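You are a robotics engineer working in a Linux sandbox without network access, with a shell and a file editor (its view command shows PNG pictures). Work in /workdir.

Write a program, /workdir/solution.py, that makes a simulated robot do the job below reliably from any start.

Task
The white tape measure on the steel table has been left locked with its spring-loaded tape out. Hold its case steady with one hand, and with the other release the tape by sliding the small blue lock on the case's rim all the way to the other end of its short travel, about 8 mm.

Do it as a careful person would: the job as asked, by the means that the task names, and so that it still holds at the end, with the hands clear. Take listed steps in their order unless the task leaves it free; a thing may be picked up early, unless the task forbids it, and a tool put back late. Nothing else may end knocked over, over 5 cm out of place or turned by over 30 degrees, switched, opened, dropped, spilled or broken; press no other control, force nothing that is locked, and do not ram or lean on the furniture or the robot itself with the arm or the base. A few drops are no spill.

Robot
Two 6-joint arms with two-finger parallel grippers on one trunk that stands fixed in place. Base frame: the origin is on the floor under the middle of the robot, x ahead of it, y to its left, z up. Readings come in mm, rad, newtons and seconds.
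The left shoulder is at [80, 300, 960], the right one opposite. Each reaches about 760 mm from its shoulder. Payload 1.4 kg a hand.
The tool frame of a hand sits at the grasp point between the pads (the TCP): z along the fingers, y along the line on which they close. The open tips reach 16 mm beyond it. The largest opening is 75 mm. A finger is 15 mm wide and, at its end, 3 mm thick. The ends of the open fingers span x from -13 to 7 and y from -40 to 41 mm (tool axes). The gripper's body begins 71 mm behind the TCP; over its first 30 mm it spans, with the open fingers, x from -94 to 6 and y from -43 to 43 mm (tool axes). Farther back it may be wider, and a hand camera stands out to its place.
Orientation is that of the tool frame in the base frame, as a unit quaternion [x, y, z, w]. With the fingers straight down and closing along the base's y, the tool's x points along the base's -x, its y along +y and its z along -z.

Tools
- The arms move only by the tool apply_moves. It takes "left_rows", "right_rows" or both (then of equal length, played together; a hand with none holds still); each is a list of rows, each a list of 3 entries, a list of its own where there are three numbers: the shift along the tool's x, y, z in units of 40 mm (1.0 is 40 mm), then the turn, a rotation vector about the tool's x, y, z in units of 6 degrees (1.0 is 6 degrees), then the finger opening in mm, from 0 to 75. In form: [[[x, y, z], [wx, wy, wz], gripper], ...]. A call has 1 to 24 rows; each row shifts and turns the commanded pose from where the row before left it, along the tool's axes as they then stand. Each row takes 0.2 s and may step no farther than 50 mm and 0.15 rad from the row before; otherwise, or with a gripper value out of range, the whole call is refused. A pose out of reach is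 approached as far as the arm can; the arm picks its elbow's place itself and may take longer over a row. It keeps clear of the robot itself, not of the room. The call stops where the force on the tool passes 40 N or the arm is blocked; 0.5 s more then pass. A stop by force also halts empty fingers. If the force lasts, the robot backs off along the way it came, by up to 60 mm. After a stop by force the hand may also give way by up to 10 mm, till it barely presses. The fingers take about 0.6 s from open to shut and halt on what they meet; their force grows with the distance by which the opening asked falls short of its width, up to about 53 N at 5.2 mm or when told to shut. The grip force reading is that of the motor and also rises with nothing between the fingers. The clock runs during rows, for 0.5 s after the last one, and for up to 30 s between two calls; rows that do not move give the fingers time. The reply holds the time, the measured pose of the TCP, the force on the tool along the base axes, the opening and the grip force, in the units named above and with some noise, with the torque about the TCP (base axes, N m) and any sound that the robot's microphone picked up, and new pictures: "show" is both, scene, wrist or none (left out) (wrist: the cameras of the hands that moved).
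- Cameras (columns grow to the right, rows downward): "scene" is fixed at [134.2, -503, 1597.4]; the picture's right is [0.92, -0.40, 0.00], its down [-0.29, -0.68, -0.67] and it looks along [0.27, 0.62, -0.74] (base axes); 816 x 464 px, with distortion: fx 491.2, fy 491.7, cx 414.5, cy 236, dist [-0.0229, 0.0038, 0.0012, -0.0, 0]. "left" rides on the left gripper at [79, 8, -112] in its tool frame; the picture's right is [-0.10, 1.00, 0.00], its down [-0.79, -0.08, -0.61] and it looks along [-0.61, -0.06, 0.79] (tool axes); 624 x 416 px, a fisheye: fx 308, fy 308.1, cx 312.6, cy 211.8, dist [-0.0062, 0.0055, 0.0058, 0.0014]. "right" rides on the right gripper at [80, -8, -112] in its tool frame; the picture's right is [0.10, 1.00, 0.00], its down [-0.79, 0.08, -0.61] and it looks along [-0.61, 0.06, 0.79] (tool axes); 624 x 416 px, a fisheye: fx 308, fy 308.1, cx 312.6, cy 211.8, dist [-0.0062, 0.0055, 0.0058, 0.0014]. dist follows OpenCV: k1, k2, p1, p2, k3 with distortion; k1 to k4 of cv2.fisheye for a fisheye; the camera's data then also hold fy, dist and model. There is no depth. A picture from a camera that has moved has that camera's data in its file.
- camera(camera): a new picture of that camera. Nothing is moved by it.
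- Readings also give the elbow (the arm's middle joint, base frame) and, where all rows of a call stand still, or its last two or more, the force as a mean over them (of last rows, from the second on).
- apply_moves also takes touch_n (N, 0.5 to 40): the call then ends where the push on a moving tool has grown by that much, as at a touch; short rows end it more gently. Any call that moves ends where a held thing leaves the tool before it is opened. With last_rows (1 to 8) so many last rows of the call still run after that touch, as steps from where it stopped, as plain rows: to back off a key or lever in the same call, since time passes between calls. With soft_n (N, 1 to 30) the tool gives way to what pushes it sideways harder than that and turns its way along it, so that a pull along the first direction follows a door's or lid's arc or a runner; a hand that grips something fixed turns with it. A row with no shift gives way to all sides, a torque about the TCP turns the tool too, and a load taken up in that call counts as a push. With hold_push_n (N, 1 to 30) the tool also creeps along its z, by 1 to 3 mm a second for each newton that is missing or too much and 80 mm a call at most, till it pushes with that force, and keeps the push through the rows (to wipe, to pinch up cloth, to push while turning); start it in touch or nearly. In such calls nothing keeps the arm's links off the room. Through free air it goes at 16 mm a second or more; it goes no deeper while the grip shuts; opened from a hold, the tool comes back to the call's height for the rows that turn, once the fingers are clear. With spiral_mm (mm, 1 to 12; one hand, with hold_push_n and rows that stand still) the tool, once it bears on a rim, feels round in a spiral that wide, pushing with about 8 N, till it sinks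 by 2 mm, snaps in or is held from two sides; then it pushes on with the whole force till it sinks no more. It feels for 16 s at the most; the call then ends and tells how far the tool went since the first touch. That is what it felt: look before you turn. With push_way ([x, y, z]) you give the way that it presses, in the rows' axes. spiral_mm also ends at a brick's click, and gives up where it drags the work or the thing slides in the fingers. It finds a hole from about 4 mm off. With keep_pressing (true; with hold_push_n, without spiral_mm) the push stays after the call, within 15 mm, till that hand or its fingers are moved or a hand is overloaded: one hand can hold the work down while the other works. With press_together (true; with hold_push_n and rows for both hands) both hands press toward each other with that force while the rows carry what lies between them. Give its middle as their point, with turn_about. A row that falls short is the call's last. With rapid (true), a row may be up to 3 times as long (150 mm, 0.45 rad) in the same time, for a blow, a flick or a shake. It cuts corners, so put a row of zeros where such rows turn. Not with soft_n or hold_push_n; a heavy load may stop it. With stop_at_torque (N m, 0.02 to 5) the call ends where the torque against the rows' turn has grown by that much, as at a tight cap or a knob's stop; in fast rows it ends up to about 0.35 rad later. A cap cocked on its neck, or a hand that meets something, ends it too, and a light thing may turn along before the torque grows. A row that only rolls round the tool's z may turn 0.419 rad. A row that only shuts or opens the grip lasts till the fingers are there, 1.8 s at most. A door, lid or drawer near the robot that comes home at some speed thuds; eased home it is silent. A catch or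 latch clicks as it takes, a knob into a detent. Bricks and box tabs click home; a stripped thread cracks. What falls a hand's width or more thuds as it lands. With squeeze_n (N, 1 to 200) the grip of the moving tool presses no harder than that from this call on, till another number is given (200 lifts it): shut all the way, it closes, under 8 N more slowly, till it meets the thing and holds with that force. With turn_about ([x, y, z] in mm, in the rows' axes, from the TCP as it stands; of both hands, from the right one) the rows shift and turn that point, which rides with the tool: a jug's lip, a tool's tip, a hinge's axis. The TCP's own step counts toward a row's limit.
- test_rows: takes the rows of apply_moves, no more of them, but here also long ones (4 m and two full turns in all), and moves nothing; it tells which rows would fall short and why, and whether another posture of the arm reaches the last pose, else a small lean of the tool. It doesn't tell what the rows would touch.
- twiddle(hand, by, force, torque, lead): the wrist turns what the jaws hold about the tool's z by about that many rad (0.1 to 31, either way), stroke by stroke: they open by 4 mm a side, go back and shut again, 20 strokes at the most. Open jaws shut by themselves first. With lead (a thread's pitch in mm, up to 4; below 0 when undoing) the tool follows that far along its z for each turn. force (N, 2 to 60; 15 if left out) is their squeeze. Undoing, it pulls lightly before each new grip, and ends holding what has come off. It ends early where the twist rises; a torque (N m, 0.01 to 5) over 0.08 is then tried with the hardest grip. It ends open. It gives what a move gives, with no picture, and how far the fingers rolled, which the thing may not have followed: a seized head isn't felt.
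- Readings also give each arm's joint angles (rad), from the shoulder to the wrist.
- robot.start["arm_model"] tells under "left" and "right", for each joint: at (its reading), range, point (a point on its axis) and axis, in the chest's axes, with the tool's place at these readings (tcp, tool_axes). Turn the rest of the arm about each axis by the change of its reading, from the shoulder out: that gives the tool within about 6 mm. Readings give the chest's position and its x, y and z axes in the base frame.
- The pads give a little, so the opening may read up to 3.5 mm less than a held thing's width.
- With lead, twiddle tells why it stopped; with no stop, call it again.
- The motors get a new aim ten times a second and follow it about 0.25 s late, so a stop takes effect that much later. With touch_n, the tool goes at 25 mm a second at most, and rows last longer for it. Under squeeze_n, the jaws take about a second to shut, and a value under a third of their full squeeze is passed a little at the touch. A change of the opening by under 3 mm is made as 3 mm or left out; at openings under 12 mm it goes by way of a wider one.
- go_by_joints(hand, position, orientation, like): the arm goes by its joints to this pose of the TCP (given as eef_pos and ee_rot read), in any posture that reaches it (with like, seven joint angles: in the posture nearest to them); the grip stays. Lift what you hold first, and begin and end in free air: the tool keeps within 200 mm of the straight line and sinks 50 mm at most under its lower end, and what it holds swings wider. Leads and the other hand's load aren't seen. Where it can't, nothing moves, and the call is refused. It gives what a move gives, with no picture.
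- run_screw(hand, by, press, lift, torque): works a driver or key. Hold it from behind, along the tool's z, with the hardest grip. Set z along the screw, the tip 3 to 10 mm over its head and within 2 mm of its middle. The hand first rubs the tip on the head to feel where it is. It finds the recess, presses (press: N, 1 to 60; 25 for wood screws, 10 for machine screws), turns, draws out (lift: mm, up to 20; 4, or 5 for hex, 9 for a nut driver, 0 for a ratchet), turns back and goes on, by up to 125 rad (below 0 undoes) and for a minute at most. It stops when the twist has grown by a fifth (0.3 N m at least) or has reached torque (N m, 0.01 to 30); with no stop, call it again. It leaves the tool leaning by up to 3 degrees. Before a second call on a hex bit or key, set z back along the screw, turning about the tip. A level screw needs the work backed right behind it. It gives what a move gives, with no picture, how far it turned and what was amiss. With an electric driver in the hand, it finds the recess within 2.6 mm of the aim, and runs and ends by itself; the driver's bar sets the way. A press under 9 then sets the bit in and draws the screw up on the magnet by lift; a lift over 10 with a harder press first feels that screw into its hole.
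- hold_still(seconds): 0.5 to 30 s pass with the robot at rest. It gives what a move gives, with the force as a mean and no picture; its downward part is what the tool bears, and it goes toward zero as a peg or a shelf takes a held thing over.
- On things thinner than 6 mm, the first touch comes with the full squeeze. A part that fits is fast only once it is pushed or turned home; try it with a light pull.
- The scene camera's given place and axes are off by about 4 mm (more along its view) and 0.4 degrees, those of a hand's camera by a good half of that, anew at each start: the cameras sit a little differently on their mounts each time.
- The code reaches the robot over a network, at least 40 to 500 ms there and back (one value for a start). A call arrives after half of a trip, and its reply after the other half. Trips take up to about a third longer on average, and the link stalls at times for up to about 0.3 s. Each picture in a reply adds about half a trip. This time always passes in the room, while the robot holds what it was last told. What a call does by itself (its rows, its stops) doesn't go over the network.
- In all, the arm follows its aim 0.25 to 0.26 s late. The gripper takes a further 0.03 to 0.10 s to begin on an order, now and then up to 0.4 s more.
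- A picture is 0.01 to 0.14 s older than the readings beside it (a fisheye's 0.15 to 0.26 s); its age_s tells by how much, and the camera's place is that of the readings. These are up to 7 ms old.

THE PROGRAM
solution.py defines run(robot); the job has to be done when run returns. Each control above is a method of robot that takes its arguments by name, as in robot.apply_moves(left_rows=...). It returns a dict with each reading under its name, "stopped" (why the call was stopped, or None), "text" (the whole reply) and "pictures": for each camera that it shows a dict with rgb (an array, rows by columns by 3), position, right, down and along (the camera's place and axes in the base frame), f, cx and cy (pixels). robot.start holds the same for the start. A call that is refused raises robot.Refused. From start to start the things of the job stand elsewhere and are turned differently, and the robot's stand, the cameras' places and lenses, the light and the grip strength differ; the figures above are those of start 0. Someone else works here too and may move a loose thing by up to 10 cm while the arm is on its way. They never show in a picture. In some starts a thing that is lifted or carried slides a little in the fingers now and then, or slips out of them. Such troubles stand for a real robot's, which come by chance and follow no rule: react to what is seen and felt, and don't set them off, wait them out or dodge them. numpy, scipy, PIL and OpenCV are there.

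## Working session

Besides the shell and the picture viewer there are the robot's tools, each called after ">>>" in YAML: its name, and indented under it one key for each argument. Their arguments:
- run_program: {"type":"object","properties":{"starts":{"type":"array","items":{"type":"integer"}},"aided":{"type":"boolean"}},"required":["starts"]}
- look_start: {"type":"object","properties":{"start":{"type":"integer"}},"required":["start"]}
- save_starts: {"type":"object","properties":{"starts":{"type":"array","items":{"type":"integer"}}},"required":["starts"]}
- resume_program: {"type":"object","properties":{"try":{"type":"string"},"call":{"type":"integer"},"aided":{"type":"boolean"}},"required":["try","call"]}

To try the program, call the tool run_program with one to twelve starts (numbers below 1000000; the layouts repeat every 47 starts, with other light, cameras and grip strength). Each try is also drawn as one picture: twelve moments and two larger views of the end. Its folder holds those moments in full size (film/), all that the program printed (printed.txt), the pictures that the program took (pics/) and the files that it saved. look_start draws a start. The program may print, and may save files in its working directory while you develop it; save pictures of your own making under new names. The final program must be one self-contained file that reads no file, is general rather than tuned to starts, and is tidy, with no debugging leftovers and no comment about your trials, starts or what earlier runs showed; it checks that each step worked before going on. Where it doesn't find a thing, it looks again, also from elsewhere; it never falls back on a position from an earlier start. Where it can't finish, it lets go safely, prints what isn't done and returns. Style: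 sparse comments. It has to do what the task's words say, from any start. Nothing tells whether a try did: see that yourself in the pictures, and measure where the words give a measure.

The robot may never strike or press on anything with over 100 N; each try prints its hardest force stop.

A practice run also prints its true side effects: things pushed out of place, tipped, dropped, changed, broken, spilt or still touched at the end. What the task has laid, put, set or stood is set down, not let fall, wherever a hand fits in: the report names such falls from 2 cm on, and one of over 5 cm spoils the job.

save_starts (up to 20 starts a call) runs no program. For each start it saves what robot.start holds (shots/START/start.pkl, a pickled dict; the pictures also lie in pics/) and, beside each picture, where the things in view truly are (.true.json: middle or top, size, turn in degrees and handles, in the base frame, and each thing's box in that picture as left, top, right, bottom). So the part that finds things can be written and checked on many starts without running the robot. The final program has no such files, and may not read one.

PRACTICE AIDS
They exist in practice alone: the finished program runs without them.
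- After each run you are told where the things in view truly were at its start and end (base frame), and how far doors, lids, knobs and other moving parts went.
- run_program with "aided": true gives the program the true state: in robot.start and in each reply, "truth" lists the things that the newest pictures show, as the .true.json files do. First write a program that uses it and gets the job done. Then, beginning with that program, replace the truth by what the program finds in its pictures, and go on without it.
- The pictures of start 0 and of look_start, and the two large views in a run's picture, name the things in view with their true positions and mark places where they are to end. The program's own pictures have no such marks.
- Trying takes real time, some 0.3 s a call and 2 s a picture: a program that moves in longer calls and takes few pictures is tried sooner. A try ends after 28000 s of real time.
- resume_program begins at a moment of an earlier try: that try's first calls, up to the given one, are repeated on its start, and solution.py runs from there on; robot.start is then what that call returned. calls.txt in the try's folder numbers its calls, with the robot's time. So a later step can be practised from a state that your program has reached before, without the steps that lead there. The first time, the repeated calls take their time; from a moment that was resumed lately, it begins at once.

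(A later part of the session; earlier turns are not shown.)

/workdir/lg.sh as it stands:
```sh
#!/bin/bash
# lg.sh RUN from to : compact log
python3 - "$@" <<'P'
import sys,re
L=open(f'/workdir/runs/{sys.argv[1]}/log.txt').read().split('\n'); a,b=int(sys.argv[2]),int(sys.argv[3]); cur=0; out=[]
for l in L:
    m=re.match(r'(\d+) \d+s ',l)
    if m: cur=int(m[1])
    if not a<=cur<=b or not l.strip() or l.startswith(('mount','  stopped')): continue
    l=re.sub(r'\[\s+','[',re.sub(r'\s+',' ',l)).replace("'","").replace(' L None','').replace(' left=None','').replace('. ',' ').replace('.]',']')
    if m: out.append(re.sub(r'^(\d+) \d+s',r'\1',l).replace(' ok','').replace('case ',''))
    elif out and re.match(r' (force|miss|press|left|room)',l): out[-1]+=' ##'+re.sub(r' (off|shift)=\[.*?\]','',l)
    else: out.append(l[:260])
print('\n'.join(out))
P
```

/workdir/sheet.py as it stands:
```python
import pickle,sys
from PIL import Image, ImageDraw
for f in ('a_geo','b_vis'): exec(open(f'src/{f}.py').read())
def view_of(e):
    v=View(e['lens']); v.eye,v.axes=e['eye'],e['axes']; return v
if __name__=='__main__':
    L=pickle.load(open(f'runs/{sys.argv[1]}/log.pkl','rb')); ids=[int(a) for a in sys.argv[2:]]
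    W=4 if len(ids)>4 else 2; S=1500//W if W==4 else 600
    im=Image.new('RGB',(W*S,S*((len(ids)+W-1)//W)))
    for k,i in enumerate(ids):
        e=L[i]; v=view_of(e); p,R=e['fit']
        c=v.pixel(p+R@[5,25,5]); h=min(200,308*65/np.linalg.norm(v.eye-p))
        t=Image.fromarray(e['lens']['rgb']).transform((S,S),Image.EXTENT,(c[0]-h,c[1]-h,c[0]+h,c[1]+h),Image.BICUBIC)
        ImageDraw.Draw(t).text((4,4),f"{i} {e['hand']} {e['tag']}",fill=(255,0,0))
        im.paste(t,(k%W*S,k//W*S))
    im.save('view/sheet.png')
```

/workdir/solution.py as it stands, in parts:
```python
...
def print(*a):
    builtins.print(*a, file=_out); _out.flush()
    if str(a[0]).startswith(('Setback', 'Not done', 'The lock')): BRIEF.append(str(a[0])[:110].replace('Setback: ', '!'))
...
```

```bash
cd /workdir && ./lg.sh 022_start46 0 60 | cut -c1-330
```

```text
 cost=6.9
0 l first_look 132 43 [652 -80.9 858.7] 97.7 tilt [4.1 -2.4] tip [30.8 137.8 123.1] F [4 3 -0] L 8.0 | [651.0, -93.0] 97.0 lock 8.0
1 l first_look 116 46 [658 -84.1 866.8] 97.5 tilt [4.2 -2.2] tip [13 51.1 62.6] F [3 4 -1] L 8.0 | [651.0, -93.0] 97.0 lock 8.0
2 r first_look 120 55 [650.1 -88.8 879 ] 98.2 tilt [0.9 -0.4] tip [-31.4 63 139.7] F [1 8 -1] L 8.0 | [651.0, -93.0] 97.0 lock 8.0
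3 r first_look 109 45 [652.3 -90 882.8] 98.2 tilt [1.1 -0.4] tip [-12.5 8.4 90.4] F [0 7 -0] L 8.25 | [651.0, -93.0] 97.0 lock 8.0
 cost=4.9
 hold right {room: 32.98, cost: 1.75, p: [-24.91, 14.93, 34.04], q: [0.07, 1.08, 0.81, 0.63, 0.85, 1.31], foot: [-6.0, -3.0, 16.0], press: 11.77, point: [-20.0, 6.0, 20.0], opening: 0.0} z [0.62 -0.49 -0.61] x [0.77 0.53 0.36]
 slide left {cost: 3.16, p: [31.05, 49.33, 6.34], q: [0.47, 0.94, 1.43, -0.25, 0.87, -1.96], opening: 32.79, overlap: 5.15, lift: 0.0} z [-0.92 -0.2 -0.34] x [0.18 -0.98 0.07]
4 r hold 112 45 [652.6 -90.4 882.3] 98.1 tilt [0.9 -0.3] tip [-14.2 6.2 87.2] F [-1 -4 -0] L 8.0 | [651.0, -93.0] 97.0 lock 8.0
5 r hold 112 43 [652.3 -90.6 882.1] 98.3 tilt [1.4 -0.4] tip [-14.9 5.6 46.4] F [2 9 -0] L 8.25 | [651.0, -93.0] 97.0 lock 8.0
6 r hold 85 37 [652.6 -90.8 882.4] 98.2 tilt [1.4 -0.4] tip [-15.7 7.8 33.6] F [-1 -1 2] L 8.0 | [651.0, -93.0] 97.0 lock 8.0
7 r hold 96 38 [652.7 -91.7 881.4] 98.3 tilt [1.5 -0.3] tip [-16 8.1 23.6] F [-1 -2 3] L 8.0 | [651.0, -93.0] 97.0 lock 8.0 ## press=4.0 miss=[-1 1.1 -0.6] lag=28.8
8 r hold 93 39 [652.2 -93.4 878 ] 98.0 tilt [1.9 0.2] tip [-16 8.1 23.4] F [0 -1 11] L 8.0 | [651.0, -93.0] 97.0 lock 8.0 ## press=11.9 miss=[-1.1 1 -0.8] lag=90.5
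9 r hold 89 36 [651.9 -93.3 877.8] 98.0 tilt [2 0.2] tip [-16 8.2 23.5] F [1 3 10] L 8.0 | [651.0, -93.0] 97.0 lock 8.0 ## press=11.7 miss=[-1.1 1.2 -0.8] lag=92.2
10 l pinch 148 55 [660.7 -91.1 861.6] 97.7 tilt [3.9 -2.1] tip [25.1 46.4 78.9] F [4 4 1] | [651.0, -93.0] 97.0 lock 8.0
 slide left {cost: 2.67, p: [31.05, 49.33, 6.34], q: [0.48, 0.97, 1.4, -0.26, 0.88, -1.95], opening: 32.79, overlap: 5.15, lift: 0.0} z [-0.92 -0.2 -0.34] x [0.18 -0.98 0.07] ## room=32.7
11 l pinch 149 53 [661 -91.8 861.7] 97.6 tilt [4 -1.9] tip [18.2 46 71.7] F [3 4 2] | [651.0, -93.0] 97.0 lock 8.0
12 l pinch 146 54 [663 -91.2 860.2] 97.6 tilt [4.3 -2.2] tip [37.4 55.3 29.6] F [3 1 -1] | [651.0, -93.0] 97.0 lock 8.0 ## miss=[2.3 0 21.8]
13 l pinch 136 53 [663.9 -92.2 860.4] 97.6 tilt [4.2 -2.1] tip [35.6 56.5 9.7] F [3 4 1] | [651.0, -93.0] 97.0 lock 8.0
14 l pinch 142 53 [663.8 -92.3 860.3] 97.7 tilt [4.3 -2.1] tip [35.4 55.3 8.8] F [3 5 0] | [651.0, -93.0] 97.0 lock 8.0 ## miss=[0.3 0 1 ]
15 l pinch 143 51 [664.6 -92.4 862.1] 97.8 tilt [4.1 -2.2] tip [16 45.7 2 ] F [4 5 0] | [651.0, -93.0] 97.0 lock 8.0 ## miss=[-0.4 -0.5 1.1]
16 l pinch 144 53 [664 -92.7 861.5] 97.4 tilt [4.1 -2.2] tip [16.7 46.1 -1.5] F [3 4 2] | [651.0, -93.0] 97.0 lock 8.0 ## miss=[0.4 -0.1 -2.4] width=19.8 expected=22.8
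17 l slide 146 53 [663.6 -93.4 862.8] 97.3 tilt [4.1 -2.2] tip [16.6 46.1 -1.5] F [3 2 -0] | [651.0, -93.0] 97.0 lock 7.9 ## force=2 weight=0.0 gone=-0.0 lag=12.3 width=19.8
18 l slide 148 53 [663.3 -93.1 862.1] 97.4 tilt [4.1 -2.2] tip [16.5 46.1 -1.5] F [3 -1 -0] | [651.0, -93.0] 97.0 lock 7.8 ## force=3.0 weight=0.0 gone=0.1 lag=18.5 width=19.8
19 l slide 145 51 [663 -93.3 862.1] 97.6 tilt [4.1 -2.2] tip [16.7 46.1 -1.5] F [3 -1 2] | [651.0, -93.0] 97.0 lock 7.7 ## force=4.0 weight=1.0 gone=0.0 lag=24.1 width=19.8
20 l slide 141 52 [661.7 -94.1 860.8] 97.5 tilt [4.4 -2.4] tip [16.6 46.1 -1.5] F [4 0 4] | [651.0, -93.0] 97.0 lock 7.6 ## force=5.0 weight=3.5 gone=0.1 lag=44.8 width=19.8
21 l slide 146 52 [662 -94.1 861.4] 97.6 tilt [4.2 -2.3] tip [16.5 46.1 -1.4] F [5 1 3] | [651.0, -93.0] 98.0 lock 7.5 ## force=6.0 weight=3.6 gone=0.3 lag=48.2 width=19.8
22 l slide FAIL 120 45 [657.2 -97.4 861.5] 106.3 tilt [4.2 -2.3] tip [7.9 54.8 -1.3] F [5 0 4] | [646.0, -96.0] 106.0 lock 7.3
Setback: the tape measure isnt where it was.
23 l withdraw FAIL 112 47 [660.4 -92 860 ] 107.0 tilt [4.2 -2.1] tip [29.1 67 4.1] F [-3 -4 -1] | [646.0, -96.0] 106.0 lock 7.2
Setback: the tape measure isnt where it was.
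 cost=6.4
24 l first_look 165 59 [649.6 -90.3 857.7] 106.9 tilt [3.9 -1.9] tip [95.8 47.6 131.1] F [3 2 1] | [646.0, -96.0] 107.0 lock 7.2
25 l first_look 163 60 [653.6 -90.5 863.3] 107.1 tilt [3.8 -2.3] tip [14.8 48.3 64.5] F [5 5 -1] | [646.0, -96.0] 107.0 lock 7.2
26 r first_look 114 55 [646 -91.9 877.1] 107.6 tilt [1.4 -0.1] tip [-25 86.2 137.2] F [2 4 1] L 7.0 | [646.0, -96.0] 107.0 lock 7.2
27 r first_look 122 55 [647 -93.7 880.4] 107.6 tilt [1.5 0 ] tip [-12.3 9.1 89.1] F [2 7 -0] L 7.25 | [646.0, -96.0] 107.0 lock 7.2
 cost=5.2
 hold right {room: 22.89, cost: 1.9, p: [-23.02, 19.25, 30.79], q: [0.06, 0.97, 1.08, 0.3, 0.81, 1.03], foot: [-6.0, -3.0, 16.0], press: 11.21, point: [-20.0, 6.0, 20.0], opening: 0.0} z [0.54 -0.68 -0.5 ] x [0.79 0.61 0.03]
 slide left {cost: 2.93, p: [25.19, 48.97, 8.01], q: [0.57, 0.94, 1.22, 0.15, 1.18, -1.99], opening: 36.19, overlap: 5.07, lift: 0.0} z [-0.8 -0.17 -0.57] x [0.14 -0.99 0.1 ]
28 r hold 122 54 [647.7 -95 880.8] 107.7 tilt [1.4 -0.1] tip [-12.4 9.2 84.4] F [-1 -3 -1] L 7.25 | [646.0, -96.0] 107.0 lock 7.2
29 r hold 102 44 [648.2 -94.5 881 ] 107.8 tilt [1.6 -0 ] tip [-15.7 8.8 48 ] F [-2 -6 2] L 7.25 | [646.0, -96.0] 107.0 lock 7.2
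30 r hold 96 39 [647.6 -94.2 881.1] 107.8 tilt [1.9 -0.2] tip [-14.6 8.6 33.1] F [-1 1 3] L 7.0 | [646.0, -96.0] 107.0 lock 7.2
31 r hold 76 30 [647.8 -95 880.1] 108.0 tilt [2 0.1] tip [-13.7 8.9 21.8] F [1 3 3] L 7.25 | [646.0, -96.0] 107.0 lock 7.2 ## press=4.0 miss=[0.7 0.5 -1 ] lag=31.3
32 r hold 80 28 [647.8 -96.1 878 ] 107.8 tilt [2.2 0.2] tip [-13.6 8.9 21.7] F [-1 1 9] L 7.25 | [646.0, -96.0] 107.0 lock 7.2 ## press=9.4 miss=[0.8 0.5 -1.1] lag=74.7
33 r hold 76 28 [647.9 -96 877.7] 107.7 tilt [2.2 0.3] tip [-13.7 9 21.8] F [-1 -2 11] L 7.25 | [646.0, -96.0] 107.0 lock 7.2 ## press=9.4 miss=[0.7 0.6 -1.1] lag=76.5
34 l pinch 135 53 [652.8 -91.2 863.3] 107.0 tilt [3.6 -2.4] tip [13.2 43.9 73 ] F [4 3 -1] | [646.0, -96.0] 107.0 lock 7.2
 slide left {cost: 2.94, p: [25.19, 48.97, 8.01], q: [0.58, 0.94, 1.23, 0.15, 1.18, -1.99], opening: 36.19, overlap: 5.07, lift: 0.0} z [-0.8 -0.17 -0.57] x [0.14 -0.99 0.1 ] ## room=22.4
35 l pinch 132 53 [653 -90.7 864 ] 107.1 tilt [3.6 -2.3] tip [13.1 44.1 72.6] F [1 1 -1] | [646.0, -96.0] 107.0 lock 7.2
36 l pinch 145 53 [653.9 -91.1 861.1] 107.1 tilt [3.9 -2.6] tip [30.2 54.8 35.6] F [5 4 -1] | [646.0, -96.0] 107.0 lock 7.2 ## miss=[1.4 -0.1 24.9]
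37 l pinch 127 54 [654.9 -91.9 861.4] 107.1 tilt [4 -2.6] tip [30.9 55.7 10.3] F [5 4 0] | [646.0, -96.0] 107.0 lock 7.2
38 l pinch 126 53 [655.6 -91.7 862.7] 107.0 tilt [3.9 -2.6] tip [29.5 56.4 9.7] F [6 4 1] | [646.0, -96.0] 107.0 lock 7.2 ## miss=[0.7 1.5 -0.9]
39 l pinch 138 53 [655.6 -92.9 863.8] 107.0 tilt [3.8 -2.8] tip [12.6 45.2 -0.3] F [5 4 -0] | [646.0, -96.0] 107.0 lock 7.2 ## miss=[0.2 -1 0.9]
 > stopped in row 1 (left hand): the held thing left the tool; the commanded pose is now the measured one
Setback: the left arm was held up: stopped in row 1 (left hand): the held thing left the tool; the commanded pose is now the measured one.
40 l withdraw FAIL 118 56 [663.1 -94.5 863.5] 116.0 tilt [3.9 -2.5] tip [28.4 59.8 11 ] F [-4 -4 -1] | [653.0, -102.0] 115.0 lock 3.8
Setback: the tape measure isnt where it was.
Not done: the lock isnt known to be at the other end.
```

```bash
cd /workdir && ./lg.sh 022_start5 0 90 | cut -c1-260
```

```text
 cost=7.0
0 r first_look 155 53 [617.2 251 897.5] -148.7 tilt [1 -2.8] tip [94 24.6 105.7] F [5 1 1] | [621.0, 244.0] -149.0 lock 8.0
1 r first_look 148 56 [618 249.1 898.4] -148.6 tilt [0.7 -3 ] tip [13.6 41.2 73.8] F [9 2 0] | [621.0, 244.0] -149.0 lock 8.0
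2 l first_look 142 59 [629.5 246.6 897.9] -148.3 tilt [-3.9 -0.4] tip [43.5 -12.3 122.8] F [-1 1 2] | [621.0, 244.0] -149.0 lock 8.0
3 l first_look 135 55 [626.8 246.7 895.8] -148.1 tilt [-3.8 -0.6] tip [-0.2 1.8 92.6] F [3 -1 0] | [621.0, 244.0] -149.0 lock 8.0
 cost=inf
 after=3.7
 nudge left {cost: 0.13, p: [-46.3, -55.16, 8.35], normal: [-0.75, -0.66, 0.0]} z [-0.24 0.67 -0.7 ] x [0.91 0.41 0.09]
4 l first_look 127 41 [626.9 250.7 894.5] -148.1 tilt [-4.1 -1.6] tip [-19.4 -102 105.9] F [5 0 -2] | [621.0, 244.0] -149.0 lock 8.0
5 l first_look 84 23 [624.4 244.8 893.2] -148.3 tilt [-4.3 -1.2] tip [-64.9 -46.9 68.2] F [7 -2 -1] | [621.0, 244.0] -149.0 lock 8.0
6 l nudge 121 42 [621.7 247.4 892.2] -148.1 tilt [-4.1 -1.3] tip [-56.3 -39.1 27.6] F [8 -1 0] | [621.0, 244.0] -149.0 lock 8.0
7 l nudge 125 44 [620.2 247.4 891.9] -148.1 tilt [-4 -1.7] tip [-51 -44.2 -0 ] F [1 1 2] | [621.0, 244.0] -149.0 lock 8.0
8 l nudge 140 52 [619.7 243.8 894.3] -148.7 tilt [-3.8 -1.3] tip [-42 -40.7 -8.1] F [-7 1 -1] | [621.0, 244.0] -149.0 lock 8.0
 way=12.0 shift=[-0.5 -3.7 2.4] turn=0.7
9 l nudge 144 56 [619.7 243.1 894.5] -148.6 tilt [-3.9 -1.3] tip [-40 -37.8 -7.6] F [-7 1 -1] | [621.0, 244.0] -149.0 lock 8.0
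 way=18.0 shift=[-0.5 -4.3 2.7] turn=0.7
10 l nudge 148 56 [619.2 242.4 894.9] -148.8 tilt [-3.9 -1.3] tip [-40.2 -37.6 -8.4] F [-6 0 -1] | [621.0, 243.0] -149.0 lock 8.0
 way=24.0 shift=[-1 -5.1 3.1] turn=0.8
11 l nudge 133 38 [617.6 235.6 894.9] -149.6 tilt [-3.9 -1.1] tip [-39.7 -38.2 -8.1] F [-7 1 -1] | [619.0, 237.0] -150.0 lock 8.0
 way=30.0 shift=[-2.6 -11.8 3.1] turn=1.6
12 l nudge 148 54 [615.6 229 894.9] -150.4 tilt [-3.9 -1.1] tip [-38.9 -38.9 -8.4] F [-6 1 -1] | [618.0, 231.0] -151.0 lock 8.0
 way=36.0 shift=[-4.6 -18.4 3.1] turn=2.4
13 l nudge 147 50 [615.1 225 896 ] -150.9 tilt [-4 -1.1] tip [-37.7 -39.6 -10.4] F [-7 -0 -1] | [617.0, 226.0] -151.0 lock 8.0
 way=42.0 shift=[-5.1 -22.4 4.1] turn=2.9
14 l nudge 154 55 [613.4 219.9 895.1] -151.7 tilt [-3.8 -0.9] tip [-36.1 -40 -11.1] F [-6 0 -1] | [615.0, 221.0] -152.0 lock 8.0
 way=48.0 shift=[-6.8 -27.5 3.2] turn=3.7
15 l nudge 135 39 [612.2 213.5 896.7] -152.3 tilt [-4 -0.9] tip [-35.1 -40.5 -11.1] F [-7 1 -1] | [614.0, 216.0] -153.0 lock 8.0
 way=54.0 shift=[-8 -33.9 4.8] turn=4.3
 cost=3.7
16 r first_look 150 54 [611.4 222.7 897.9] -152.7 tilt [0.8 -3 ] tip [91.5 26 102.2] F [6 3 1] | [614.0, 215.0] -153.0 lock 8.0
17 r first_look 150 59 [614.2 217.2 896.7] -152.8 tilt [0.8 -3 ] tip [11.7 35.5 73.3] F [8 1 0] | [614.0, 215.0] -153.0 lock 8.0
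18 l first_look 131 53 [620.1 219.8 894.6] -152.2 tilt [-3.9 -0.9] tip [20 -33.1 127 ] F [1 1 2] | [614.0, 215.0] -153.0 lock 8.0
19 l first_look 118 49 [616.2 214.8 895.6] -152.3 tilt [-3.2 -0.8] tip [-16.1 -4.3 92.4] F [-0 -0 2] | [614.0, 215.0] -153.0 lock 8.0
 cost=3.0
 hold left {room: 38.32, cost: 1.29, p: [-5.94, -13.6, 35.46], q: [-0.14, 0.96, 0.94, 0.85, 0.8, 1.24], foot: [-6.0, 3.0, 16.0], press: 12.75, point: [-8.0, -6.0, 20.0], opening: 0.0} z [0.01 0.74 -0.67] x [0.72 0.46 0.52]
 slide right {cost: 1.7, p: [27.56, 46.35, 7.51], q: [0.67, 1.12, 0.94, 0.01, 1.72, 1.71], opening: 34.91, overlap: 6.15, lift: 0.0} z [-0.87 -0 -0.48] x [0 -1 0]
20 l hold 108 48 [616.6 214.4 896 ] -152.7 tilt [-3 -0.4] tip [-12 -3 91.3] F [7 -3 -1] | [614.0, 215.0] -153.0 lock 8.0
21 l hold 95 38 [613.6 217.7 894.9] -152.2 tilt [-2.8 -1.2] tip [-8.8 1.2 43.8] F [9 -3 -1] | [614.0, 215.0] -153.0 lock 8.0
22 l hold 83 37 [614.6 217.7 894.3] -152.1 tilt [-3.5 -2 ] tip [-7.4 -0.8 37.3] F [-1 1 2] | [614.0, 215.0] -153.0 lock 8.0
23 l hold 92 36 [613.8 218.1 893.7] -152.0 tilt [-3.5 -2 ] tip [-7.7 -0.6 35.3] F [1 -1 1] | [614.0, 215.0] -153.0 lock 8.0
24 l hold 94 40 [613.3 218.4 892.6] -152.1 tilt [-3.2 -1.8] tip [-6 -1.1 22.5] F [-5 2 3] | [614.0, 215.0] -153.0 lock 8.0 ## press=4.0 miss=[-0.3 0.6 -2.2] lag=21.8
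25 l hold 103 42 [613.2 219.1 888.1] -152.1 tilt [-2.7 -2 ] tip [-6.2 -3.5 22.2] F [0 -0 11] | [614.0, 215.0] -153.0 lock 8.0 ## press=12.0 miss=[-0.5 -1.8 -2.4] lag=72.2
26 l hold 99 44 [613 219.2 886.8] -152.2 tilt [-2.6 -1.9] tip [-5.9 -4.4 22.3] F [1 -1 14] | [614.0, 215.0] -153.0 lock 8.0 ## press=14.6 miss=[-0.2 -2.7 -2.3] lag=92.1
27 r pinch 124 46 [612.1 220.4 897.2] -152.7 tilt [0.7 -2.9] tip [10.1 47.2 71.3] F [8 1 0] | [614.0, 215.0] -153.0 lock 8.0
 slide right {cost: 1.68, p: [27.56, 46.35, 7.51], q: [0.68, 1.12, 0.94, 0.01, 1.72, 1.71], opening: 34.91, overlap: 6.15, lift: 0.0} z [-0.87 -0 -0.48] x [0 -1 0] ## room=36.0
28 r pinch 124 46 [613 219.6 897.3] -152.8 tilt [0.6 -2.9] tip [9.4 44 74.5] F [1 1 1] | [614.0, 215.0] -153.0 lock 8.0
29 r pinch 115 46 [613 219.1 898 ] -152.9 tilt [0.7 -2.8] tip [30 51.2 33.9] F [8 2 1] | [614.0, 215.0] -153.0 lock 8.0 ## miss=[-2.3 -0.5 23.8]
30 r pinch 123 47 [612.3 218.6 897.6] -152.8 tilt [0.8 -3 ] tip [31.9 49.9 11.5] F [7 2 1] | [614.0, 215.0] -153.0 lock 8.0
31 r pinch 121 46 [613.6 217.9 897.9] -152.9 tilt [0.7 -2.9] tip [33.3 50.8 10.3] F [10 3 1] | [614.0, 215.0] -153.0 lock 8.0 ## miss=[1 -0.9 0.2]
32 r pinch 120 44 [613 217.3 896.3] -152.8 tilt [0.8 -2.9] tip [13.7 46.8 0.1] F [8 3 1] | [614.0, 215.0] -153.0 lock 8.0 ## miss=[0.2 0.4 0.3]
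33 r pinch 119 47 [613.4 218.1 898 ] -152.7 tilt [0.6 -3.2] tip [14.4 47 -1.7] F [3 1 2] | [614.0, 215.0] -153.0 lock 8.0 ## miss=[0.9 0.6 -1.4] width=23.4 expected=24.9
34 r slide 113 43 [614.8 216.1 897.5] -152.9 tilt [0.7 -3.1] tip [14.3 47 -1.7] F [8 2 -0] | [614.0, 215.0] -153.0 lock 7.9 ## force=2 weight=0.0 gone=0.5 lag=9.4 width=23.0
35 r slide 115 44 [616 215.2 898.5] -153.0 tilt [0.6 -3.2] tip [14.1 47.1 -1.7] F [8 0 0] | [614.0, 215.0] -153.0 lock 7.8 ## force=3.0 weight=0.0 gone=0.7 lag=13.3 width=23.0
36 r slide 105 41 [616.2 215 898.8] -152.9 tilt [0.6 -3.3] tip [14.1 47.1 -1.7] F [11 3 -0] | [614.0, 215.0] -153.0 lock 7.7 ## force=4.0 weight=0.0 gone=0.8 lag=18.4 width=23.0
37 r slide 97 38 [616.4 214.8 897.8] -152.9 tilt [0.6 -3.2] tip [14.1 47.1 -1.7] F [9 2 1] | [614.0, 215.0] -153.0 lock 7.7 ## force=5.0 weight=1.8 gone=0.8 lag=8.4 width=23.0
38 r slide 97 35 [616.7 214.3 896.5] -152.8 tilt [0.7 -3.1] tip [14.1 47.1 -1.6] F [5 1 4] | [614.0, 215.0] -152.0 lock 7.5 ## force=6.0 weight=3.1 gone=0.8 lag=19.4 width=23.0
39 r slide 92 35 [616.7 214.4 896.7] -152.8 tilt [0.7 -3.1] tip [14.1 47.1 -1.6] F [5 -1 4] | [614.0, 215.0] -152.0 lock 7.4 ## force=7.0 weight=3.1 gone=0.9 lag=17.3 width=23.0
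40 r slide 83 28 [617.2 214.2 897.2] -152.8 tilt [0.7 -3.2] tip [14 47.2 -1.6] F [10 1 2] | [615.0, 215.0] -152.0 lock 7.3 ## force=8.0 weight=3.1 gone=1.0 lag=16.2 width=23.0
41 r slide 81 22 [617.6 214 896.1] -152.5 tilt [0.7 -3.1] tip [14.2 47 -1.5] F [3 -1 3] | [615.0, 215.0] -152.0 lock 7.2 ## force=9.0 weight=3.1 gone=0.9 lag=16.0 width=23.0
42 r slide 85 23 [616.9 214.1 896.7] -152.5 tilt [0.7 -3 ] tip [13.5 47.4 -1.7] F [12 1 2] | [615.0, 215.0] -152.0 lock 6.9 ## force=10.0 weight=3.1 gone=1.2 lag=17.8 width=23.0
43 r slide 83 22 [617.9 214.4 897.5] -151.9 tilt [0.6 -3.1] tip [13.9 47.4 -1.7] F [9 -0 1] | [615.0, 216.0] -152.0 lock 6.6 ## force=11.0 weight=3.1 gone=1.4 lag=20.3 width=22.6
44 r slide 83 22 [618.6 214.1 898.2] -152.0 tilt [0.5 -3.1] tip [13.7 47.5 -1.8] F [11 0 3] | [615.0, 216.0] -152.0 lock 6.5 ## force=12.0 weight=3.1 gone=1.3 lag=22.5 width=22.6
45 r slide 79 20 [618.7 214.4 898.5] -151.4 tilt [0.5 -3.1] tip [13.6 47.8 -1.7] F [11 0 1] | [616.0, 216.0] -151.0 lock 6.3 ## force=13.0 weight=3.1 gone=1.6 lag=26.7 width=22.6
46 r slide 77 19 [620.4 213.8 898.2] -150.8 tilt [0.5 -3.3] tip [14 47.5 -1.4] F [10 -0 1] | [617.0, 216.0] -151.0 lock 6.1 ## force=14.0 weight=3.1 gone=1.7 lag=29.2 width=22.6
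47 r slide 78 19 [621.9 213.9 898.8] -150.0 tilt [0.5 -3.5] tip [14.2 47.8 -1.3] F [5 -0 1] | [618.0, 216.0] -150.0 lock 6.0 ## force=15.0 weight=3.1 gone=2.2 lag=31.8 width=22.2
48 r withdraw 108 41 [618.3 216.5 898.4] -149.9 tilt [0.7 -2.8] tip [35.2 55.7 1.2] F [-8 -1 -2] | [618.0, 216.0] -150.0 lock 5.9

49 r check 161 48 [618.1 221.6 894.3] -150.4 tilt [0.4 -2.3] tip [102.2 95.7 108.8] F [8 1 -3] L 6.25 | [618.0, 216.0] -150.0 lock 5.9
Setback: the lock is 6 mm short of its stop.
 cost=6.3
50 r first_look 174 54 [615.8 223.5 896.6] -149.6 tilt [0.9 -3.1] tip [90.5 13.8 102.9] F [6 2 -0] | [618.0, 216.0] -150.0 lock 5.9
51 r first_look 149 58 [615.1 221.9 897.3] -149.5 tilt [0.6 -3.1] tip [10.7 43.3 72 ] F [8 2 -0] | [618.0, 216.0] -150.0 lock 5.9
52 l first_look 118 51 [627.3 218.2 896.3] -149.2 tilt [-3.2 -0.4] tip [12.6 -8.7 121.9] F [6 -1 -0] L 4.75 | [618.0, 216.0] -150.0 lock 5.9
53 l first_look 110 50 [624.1 218 897.2] -148.9 tilt [-3.9 -0.4] tip [-14.7 3.9 85.8] F [-7 3 0] L 4.75 | [618.0, 216.0] -150.0 lock 5.9
 cost=5.7
 hold left {room: 30.97, cost: 1.27, p: [4.22, -8.75, 37.13], q: [-0.07, 0.86, 1.0, 0.92, 1.09, 1.67], foot: [-6.0, 3.0, 16.0], press: 12.05, point: [4.0, -6.0, 20.0], opening: 0.0} z [-0.02 0.53 -0.85] x [0.44 0.77 0.47]
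 slide right {cost: 4.42, p: [30.3, 45.98, 8.13], q: [0.72, 1.12, 0.95, -0.02, 1.9, 1.7], opening: 34.35, overlap: 4.47, lift: 0.0} z [-0.88 0.19 -0.44] x [-0.17 -0.98 -0.08]
54 l hold 118 56 [623.8 214.5 897.6] -149.3 tilt [-3.9 -0.3] tip [-3.1 -1.3 85.9] F [-3 1 0] L 4.25 | [618.0, 216.0] -150.0 lock 5.9
55 l hold 71 28 [621.9 217 895.7] -148.9 tilt [-3.8 -0.5] tip [1.5 4.8 46.3] F [-6 2 2] L 4.75 | [618.0, 216.0] -150.0 lock 5.9
56 l hold 83 37 [621.1 217.6 894.7] -148.9 tilt [-3.8 -0.6] tip [1.7 1.8 34.7] F [2 1 2] L 4.75 | [618.0, 216.0] -150.0 lock 5.9
57 l hold 91 42 [620.2 217.7 893.7] -149.0 tilt [-3.9 -0.8] tip [3.9 -0.2 23 ] F [1 -0 2] L 5.0 | [618.0, 216.0] -150.0 lock 5.9 ## press=4.0 miss=[0 0.1 -0.5] lag=23.6
58 l hold 84 41 [619 219.2 889.8] -148.9 tilt [-3.4 -1.1] tip [4 -0.2 22.8] F [-2 1 11] L 4.75 | [618.0, 216.0] -150.0 lock 5.9 ## press=12.0 miss=[0 0.1 -0.7] lag=73.8
59 l hold 90 41 [618.3 219.5 888.1] -148.9 tilt [-3.2 -1.2] tip [4 -0.3 22.8] F [-1 1 13] L 5.0 | [618.0, 216.0] -150.0 lock 5.9 ## press=14.3 miss=[0 0.1 -0.7] lag=91.0
60 r pinch 104 30 [616.3 221.9 897.3] -149.7 tilt [0.5 -2.9] tip [12.2 44.6 75.3] F [7 2 0] | [618.0, 216.0] -150.0 lock 5.9
 slide right {cost: 4.41, p: [30.3, 45.98, 8.13], q: [0.72, 1.13, 0.94, -0.02, 1.91, 1.7], opening: 34.35, overlap: 4.47, lift: 0.0} z [-0.88 0.19 -0.44] x [-0.17 -0.98 -0.08] ## room=31.4
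61 r pinch 106 30 [617.1 220.6 897.1] -149.8 tilt [0.6 -2.9] tip [11.7 44.4 75.8] F [0 -0 1] | [618.0, 216.0] -150.0 lock 5.9
62 r pinch 94 34 [619.4 217.1 896.3] -149.9 tilt [0.7 -3 ] tip [32.6 45.1 32.4] F [7 1 0] | [618.0, 216.0] -150.0 lock 5.9 ## miss=[-1.5 -5.3 21.5]
63 r pinch 103 38 [619.7 216.3 896.7] -149.9 tilt [0.7 -3.1] tip [33.8 49.1 12.7] F [5 1 1] | [618.0, 216.0] -150.0 lock 5.9
64 r pinch 101 39 [619.3 216.9 897.7] -149.8 tilt [0.6 -3.3] tip [34 50.6 9.7] F [8 1 -0] | [618.0, 216.0] -150.0 lock 5.9 ## miss=[-0.1 0.2 -1.2]
65 r pinch 114 42 [619.6 215.9 897.4] -150.2 tilt [0.6 -3.2] tip [13.7 48 3 ] F [9 1 1] | [618.0, 216.0] -150.0 lock 5.9
66 r pinch 109 41 [619 216.7 896.9] -149.8 tilt [0.6 -3.2] tip [15.4 49.9 1.4] F [5 1 1] | [618.0, 216.0] -150.0 lock 5.9 ## miss=[0.9 0.9 0.2]
67 r pinch 107 42 [619 216.5 897.8] -149.8 tilt [0.5 -3.2] tip [15.9 49.9 -0.5] F [5 0 1] | [618.0, 216.0] -150.0 lock 5.8 ## miss=[1.4 0.9 -1.6] width=21.4 expected=24.3
68 r slide 108 42 [619.8 216.6 899.2] -149.9 tilt [0.4 -3.3] tip [15.9 49.9 -0.5] F [1 -0 1] | [618.0, 216.0] -150.0 lock 5.8 ## force=2 weight=0.0 gone=0.0 lag=8.0 width=21.4
69 r slide 109 41 [620.4 215.8 899.3] -150.0 tilt [0.4 -3.4] tip [15.7 49.9 -0.5] F [4 0 -1] | [618.0, 216.0] -150.0 lock 5.7 ## force=3.0 weight=0.0 gone=0.2 lag=12.7 width=21.4
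70 r slide 108 39 [620.7 215.4 899.3] -150.0 tilt [0.4 -3.3] tip [15.7 49.9 -0.5] F [5 1 -1] | [618.0, 216.0] -150.0 lock 5.7 ## force=4.0 weight=0.0 gone=0.2 lag=17.8 width=21.4
71 r slide 109 39 [620.9 215.2 898.2] -150.1 tilt [0.4 -3.2] tip [15.6 49.9 -0.5] F [6 -0 2] | [618.0, 216.0] -150.0 lock 5.6 ## force=5.0 weight=1.9 gone=0.3 lag=8.2 width=21.4
72 r slide 107 40 [620.3 215.2 896.5] -149.9 tilt [0.6 -3.1] tip [15.6 49.9 -0.5] F [6 0 3] | [618.0, 217.0] -150.0 lock 5.5 ## force=6.0 weight=3.0 gone=0.6 lag=18.1 width=21.1
73 r slide 107 38 [620.6 215.4 896.5] -149.9 tilt [0.4 -3.2] tip [15.6 49.9 -0.5] F [6 -0 3] | [618.0, 217.0] -150.0 lock 5.4 ## force=7.0 weight=3.0 gone=0.6 lag=14.8 width=21.1
74 r slide 111 41 [620.6 215.1 896.5] -149.9 tilt [0.4 -3.1] tip [15.4 49.9 -0.5] F [10 1 3] | [618.0, 217.0] -149.0 lock 5.3 ## force=8.0 weight=3.0 gone=0.7 lag=12.0 width=21.1
75 r slide 108 39 [620.3 215.3 896.5] -150.0 tilt [0.5 -3.2] tip [15.2 49.9 -0.5] F [10 1 3] | [618.0, 217.0] -149.0 lock 5.1 ## force=9.0 weight=3.0 gone=1.1 lag=11.8 width=21.1
76 r slide 109 41 [620.7 215.2 897.3] -150.0 tilt [0.5 -3.2] tip [15.1 50 -0.5] F [11 -0 3] | [618.0, 217.0] -149.0 lock 5.0 ## force=10.0 weight=3.0 gone=1.2 lag=12.9 width=21.1
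77 r slide 111 41 [620.7 215.3 898 ] -150.1 tilt [0.4 -3.2] tip [14.6 50 -0.5] F [8 -2 3] | [618.0, 217.0] -149.0 lock 4.5 ## force=11.0 weight=3.0 gone=1.5 lag=15.6 width=21.1
78 r slide 101 39 [621.6 214.4 898 ] -150.0 tilt [0.4 -3.2] tip [13.5 50 -0.6] F [10 -0 3] | [618.0, 217.0] -149.0 lock 3.4 ## force=12.0 weight=3.0 gone=2.6 lag=18.0 width=21.1
79 r slide 103 40 [621.7 214.4 898.2] -150.1 tilt [0.4 -3.2] tip [12.1 50 -0.5] F [12 -0 1] | [618.0, 217.0] -149.0 lock 1.9 ## force=12.0 weight=3.0 gone=4.1 lag=17.5 width=21.1
80 r slide 104 39 [621.3 214.3 896.9] -150.0 tilt [0.5 -3.2] tip [10.9 50 -0.5] F [13 -0 1] | [618.0, 217.0] -149.0 lock 0.6 ## force=12.0 weight=3.0 gone=5.4 lag=18.5 width=21.1
81 r slide 105 38 [621.2 214.8 897 ] -149.0 tilt [0.5 -3.1] tip [10.5 50 -0.5] F [13 0 1] | [618.0, 217.0] -148.0 lock -0.0 ## force=12.0 weight=3.0 gone=5.8 lag=18.2 width=21.1
82 r slide 101 38 [621.5 215.4 898 ] -148.0 tilt [0.4 -3.2] tip [10.8 50 -0.4] F [13 0 1] | [618.0, 217.0] -147.0 lock -0.0 ## force=13.0 weight=3.0 gone=6.1 lag=20.1 width=20.7
83 r withdraw 102 42 [617.9 218.8 898.2] -147.6 tilt [0.6 -3.2] tip [31.6 58.1 2.9] F [-8 -0 -2] | [618.0, 217.0] -147.0 lock 0.0

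84 r check 159 48 [618.6 222.5 895.6] -147.9 tilt [0.7 -2.5] tip [103.4 90.1 110.7] F [-3 -1 2] L 0.0 | [618.0, 217.0] -147.0 lock 0.0
The lock is at the other end and the tape is released.
```

```bash
cd /workdir && ls runs/022_start46 runs/022_start46/film && tail -n 32 runs/022_start46/calls.txt | cut -c1-260; python3 sheet.py 022_start46 16 21 22 23 38 39 40
```

```text
runs/022_start46:
calls.txt
film
film.png
log.pkl
log.txt
moves.pkl
pics
printed.txt
solution.py

runs/022_start46/film:
00_0s.png
01_14s.png
02_34s.png
03_58s.png
04_78s.png
05_97s.png
06_116s.png
07_137s.png
08_169s.png
09_208s.png
10_248s.png
11_289s.png
185 253.4 s camera
186 254.0 s test_rows
187 256.4 s apply_moves
188 256.7 s camera
189 257.3 s test_rows
190 259.9 s apply_moves
191 260.2 s camera
192 260.8 s test_rows
193 263.6 s apply_moves
194 263.9 s camera
195 264.5 s test_rows
196 266.8 s apply_moves
197 267.1 s test_rows
198 269.5 s apply_moves
199 269.8 s test_rows
200 271.0 s apply_moves
201 271.3 s test_rows
202 274.3 s apply_moves
203 274.6 s test_rows
204 276.2 s apply_moves
205 276.5 s test_rows
206 278.3 s apply_moves
207 278.6 s camera
208 279.2 s camera
209 279.8 s test_rows
210 281.2 s apply_moves
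211 281.5 s test_rows
212 283.9 s apply_moves
213 284.2 s test_rows
214 286.4 s apply_moves
215 286.7 s test_rows
216 289.3 s apply_moves
```

View /workdir/view/sheet.png

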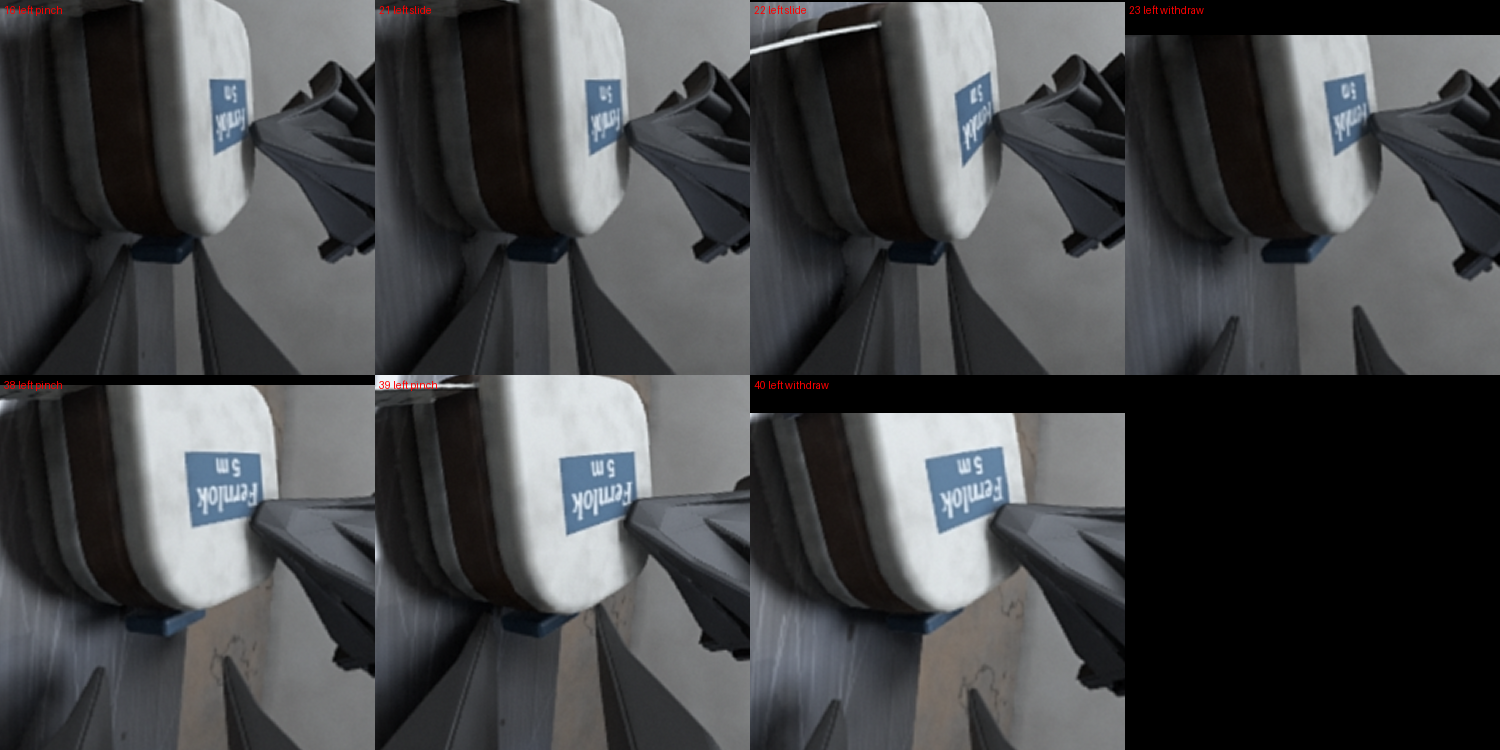

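```bash
cd /workdir && cat > x4.py <<'EOF'


def run(robot):
    np.set_printoptions(precision=1, suppress=True)
    def show(tag, r):
        t = robot.camera(camera='left')
        print(tag, r.get('stopped'), 'w', r['left_gripper_width'], r['left_gripper_force'], 'L', r['left_eef_pos'], 'R', r['right_eef_pos'], r['right_contact_force'],
              [(x['centre'], x.get('yaw'), x.get('now')) for x in t['truth'] if x['name'].endswith('measure') or 'lock' in x['name']])
    show('start', robot.start)
    r = robot.apply_moves(left_rows=[[[0, 0, 0], [0, 0, 0], 0]] * 9, squeeze_n=22)
    print(r['text'][-400:])
    show('grip', r)
    for k in range(2):
        show('still', robot.hold_still(seconds=1.5))
EOF
cat src/[a-e]_*.py x4.py > solution.py
```

```text
(no output)
```

>>> resume_program:
  try: "022_start46"
  call: 193
  aided: true

```text
start 46: the program ran to its end; ended at 272 s after 7 calls; force stops 0; side effects: none; picture: runs/023_start46/film.png
truly, at the start (base frame, mm): second tape measure middle [651.0, -93.0, 885.0], turned 97.0 degrees; second tape lock slider middle [608.0, -84.0, 885.0], slid to 8.0 (shut 0.0, open 8.0); second fourth tape length middle [677.0, -43.0, 885.0], slid to 35.5 (shut 0.0, open 220.0); second tape hook middle [671.0, 23.0, 885.0], slid to 90.5 (shut 0.0, open 275.0)
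truly, at the end (base frame, mm): second tape measure middle [652.0, -102.0, 885.0], turned 116.0 degrees; second tape lock slider middle [610.0, -112.0, 885.0], slid to 3.7 (shut 0.0, open 8.0); second tape hook middle [674.0, -67.0, 885.0], slid to -0.0 (shut 0.0, open 275.0)
truly, parts that move: second tape lock slider slides from 0 (shut) to 8 (open) mm: 8 at the start, 3.7 to 8 on the way, 3.7 at the end; second fourth tape length slides from 0 (shut) to 220 (open) mm: 35.5 at the start, -0 to 35.5 on the way, -0 at the end; second tape hook slides from 0 (shut) to 275 (open) mm: 90.5 at the start, -0 to 90.5 on the way, -0 at the end
start None w 35.5 0.1 L [603.2, -82.8, 877.0] R [637.0, -123.1, 908.5] [0.3, -0.2, 9.5] [([646.0, -96.0, 885.0], 107.0, None), ([602.0, -95.0, 885.0], None, 7.2)]
gripper_force: 10.1
right_joint angles: [0.058, 0.995, 0.0, 1.037, 0.312, 0.806, 1.03]
right_elbow: [301.1, -286.0, 1104.0]
left joints allow a turn about the tool's z of: [0.0, -1.745]
chest position: [0.0, 0.0, 959.9]
chest axes: [[1.0, 0.0, 0.0001], [0.0, 1.0, -0.0001], [-0.0001, 0.0001, 1.0]]
stopped in row 3 (left hand): the held thing left the tool; the commanded pose is now the measured one
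grip stopped in row 3 (left hand): the held thing left the tool; the commanded pose is now the measured one w 2.2 2.3 L [606.4, -86.4, 885.3] R [642.8, -124.4, 914.5] [3.5, -0.8, 0.0] [([652.0, -102.0, 885.0], 116.0, None), ([610.0, -112.0, 885.0], None, 3.7)]
still None w 0.0 23.0 L [606.4, -85.4, 884.6] R [642.6, -124.8, 912.9] [1.3, 0.1, 0.2] [([652.0, -102.0, 885.0], 116.0, None), ([610.0, -112.0, 885.0], None, 3.7)]
still None w 0.0 22.9 L [606.4, -85.4, 884.5] R [642.6, -124.8, 912.8] [1.0, 0.0, 0.2] [([652.0, -102.0, 885.0], 116.0, None), ([610.0, -112.0, 885.0], None, 3.7)]
```

```bash
cd /workdir && python3 sheet.py 022_start5 32 33 42 47
```

```text
(no output)
```

View /workdir/view/sheet.png

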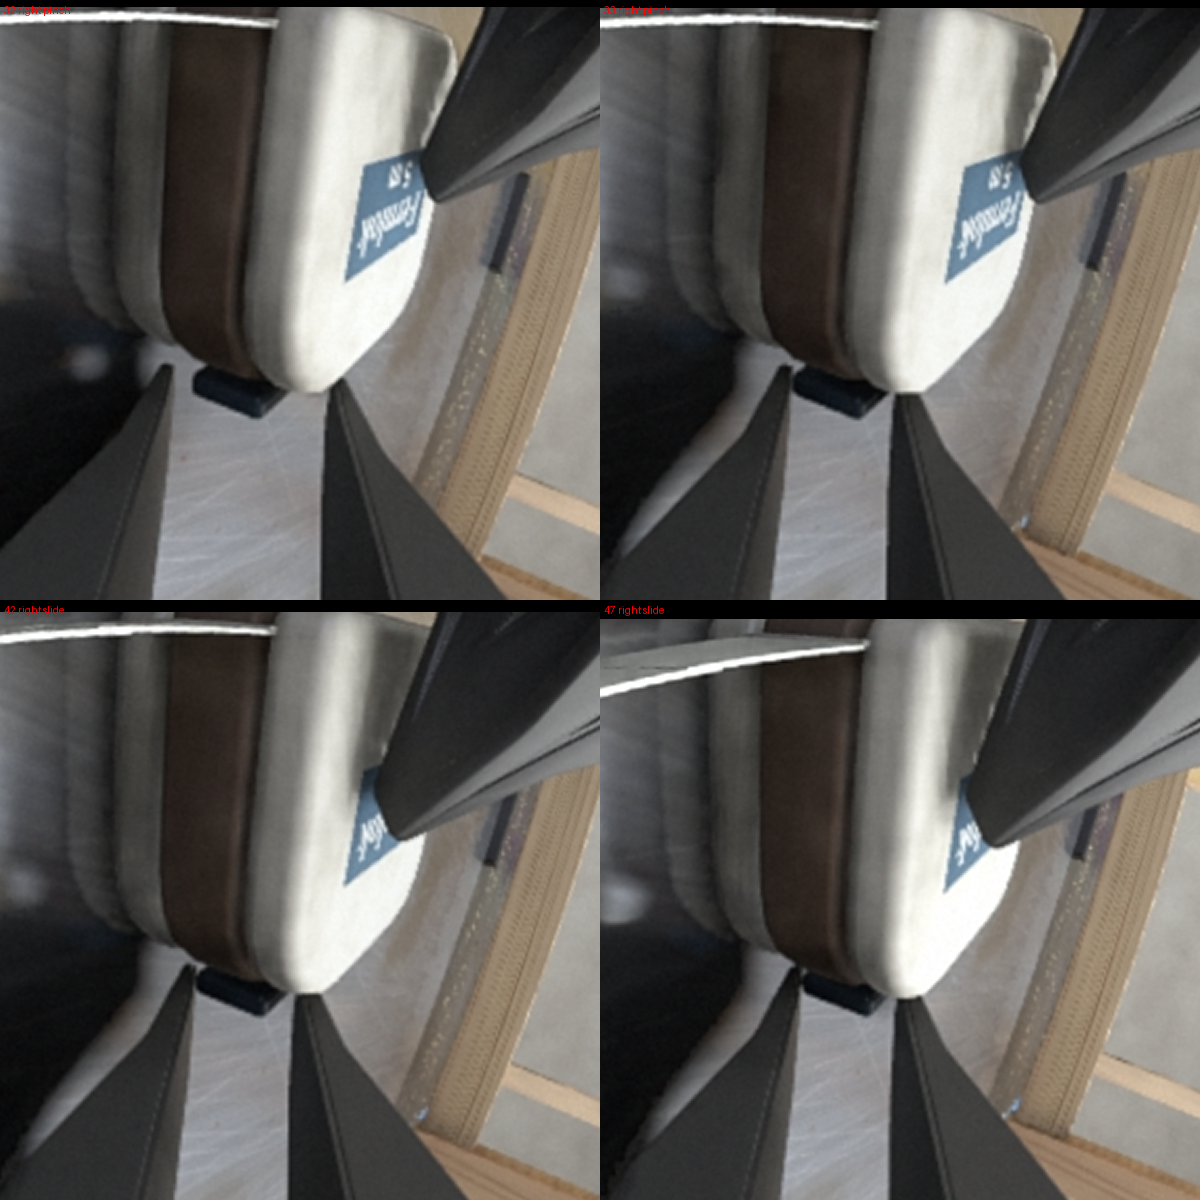

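```bash
cd /workdir && cat > x4.py <<'EOF'


def run(robot):
    np.set_printoptions(precision=1, suppress=True)
    def show(tag, r):
        t = robot.camera(camera='left')
        print(tag, str(r.get('stopped'))[:20], 'w', r['left_gripper_width'], r['left_gripper_force'], 'L', r['left_eef_pos'], r['left_ee_rot'],
              [(x['centre'], x.get('yaw'), x.get('now')) for x in t['truth'] if x['name'].endswith('measure') or 'lock' in x['name']])
    for s in (7, 7, 10, 10, 13, 13, 16, 16, 19, 22, 22):
        r = robot.apply_moves(left_rows=[[[0, 0, 0], [0, 0, 0], 0]] * 9, squeeze_n=s)
        show(s, r)
        if r['stopped']: break
EOF
cat src/[a-e]_*.py x4.py > solution.py
```

```text
(no output)
```

>>> resume_program:
  try: "022_start46"
  call: 193
  aided: true

```text
start 46: the program ran to its end; ended at 291 s after 18 calls; force stops 0; side effects: none; picture: runs/024_start46/film.png
truly, at the start (base frame, mm): second tape measure middle [651.0, -93.0, 885.0], turned 97.0 degrees; second tape lock slider middle [608.0, -84.0, 885.0], slid to 8.0 (shut 0.0, open 8.0); second fourth tape length middle [677.0, -43.0, 885.0], slid to 35.5 (shut 0.0, open 220.0); second tape hook middle [671.0, 23.0, 885.0], slid to 90.5 (shut 0.0, open 275.0)
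truly, at the end (base frame, mm): second tape measure middle [652.0, -102.0, 885.0], turned 115.0 degrees; second tape lock slider middle [610.0, -111.0, 885.0], slid to 3.0 (shut 0.0, open 8.0); second tape hook middle [674.0, -67.0, 885.0], slid to -0.0 (shut 0.0, open 275.0)
truly, parts that move: second tape lock slider slides from 0 (shut) to 8 (open) mm: 8 at the start, 3 to 8 on the way, 3 at the end; second fourth tape length slides from 0 (shut) to 220 (open) mm: 35.5 at the start, -0 to 35.5 on the way, -0 at the end; second tape hook slides from 0 (shut) to 275 (open) mm: 90.5 at the start, -0 to 90.5 on the way, -0 at the end
7 None w 25.0 9.4 L [603.0, -82.7, 875.4] [0.885, 0.183, 0.117, 0.411] [([646.0, -96.0, 885.0], 107.0, None), ([602.0, -96.0, 885.0], None, 7.1)]
7 None w 25.0 9.5 L [603.0, -82.8, 875.4] [0.885, 0.183, 0.117, 0.411] [([646.0, -96.0, 885.0], 107.0, None), ([602.0, -96.0, 885.0], None, 7.0)]
10 None w 25.0 9.9 L [603.0, -82.8, 875.4] [0.885, 0.183, 0.117, 0.411] [([646.0, -96.0, 885.0], 107.0, None), ([602.0, -96.0, 885.0], None, 7.0)]
10 None w 25.0 9.0 L [603.0, -82.9, 875.4] [0.885, 0.184, 0.117, 0.411] [([646.0, -96.0, 885.0], 107.0, None), ([602.0, -96.0, 885.0], None, 6.9)]
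13 None w 25.0 9.1 L [603.0, -82.9, 875.4] [0.885, 0.184, 0.117, 0.411] [([646.0, -96.0, 885.0], 107.0, None), ([602.0, -96.0, 885.0], None, 6.9)]
13 None w 25.0 9.2 L [603.0, -83.0, 875.4] [0.885, 0.184, 0.117, 0.411] [([646.0, -96.0, 885.0], 107.0, None), ([602.0, -96.0, 885.0], None, 6.8)]
16 None w 24.6 13.3 L [603.1, -82.9, 875.4] [0.885, 0.184, 0.116, 0.411] [([646.0, -96.0, 885.0], 107.0, None), ([602.0, -96.0, 885.0], None, 6.7)]
16 None w 24.3 12.6 L [603.1, -82.9, 875.5] [0.885, 0.184, 0.116, 0.411] [([646.0, -96.0, 885.0], 107.0, None), ([602.0, -97.0, 885.0], None, 6.6)]
19 stopped in row 4 (le w 6.1 0.2 L [606.0, -85.4, 883.7] [0.881, 0.179, 0.124, 0.421] [([652.0, -102.0, 885.0], 115.0, None), ([610.0, -111.0, 885.0], None, 3.0)]
```

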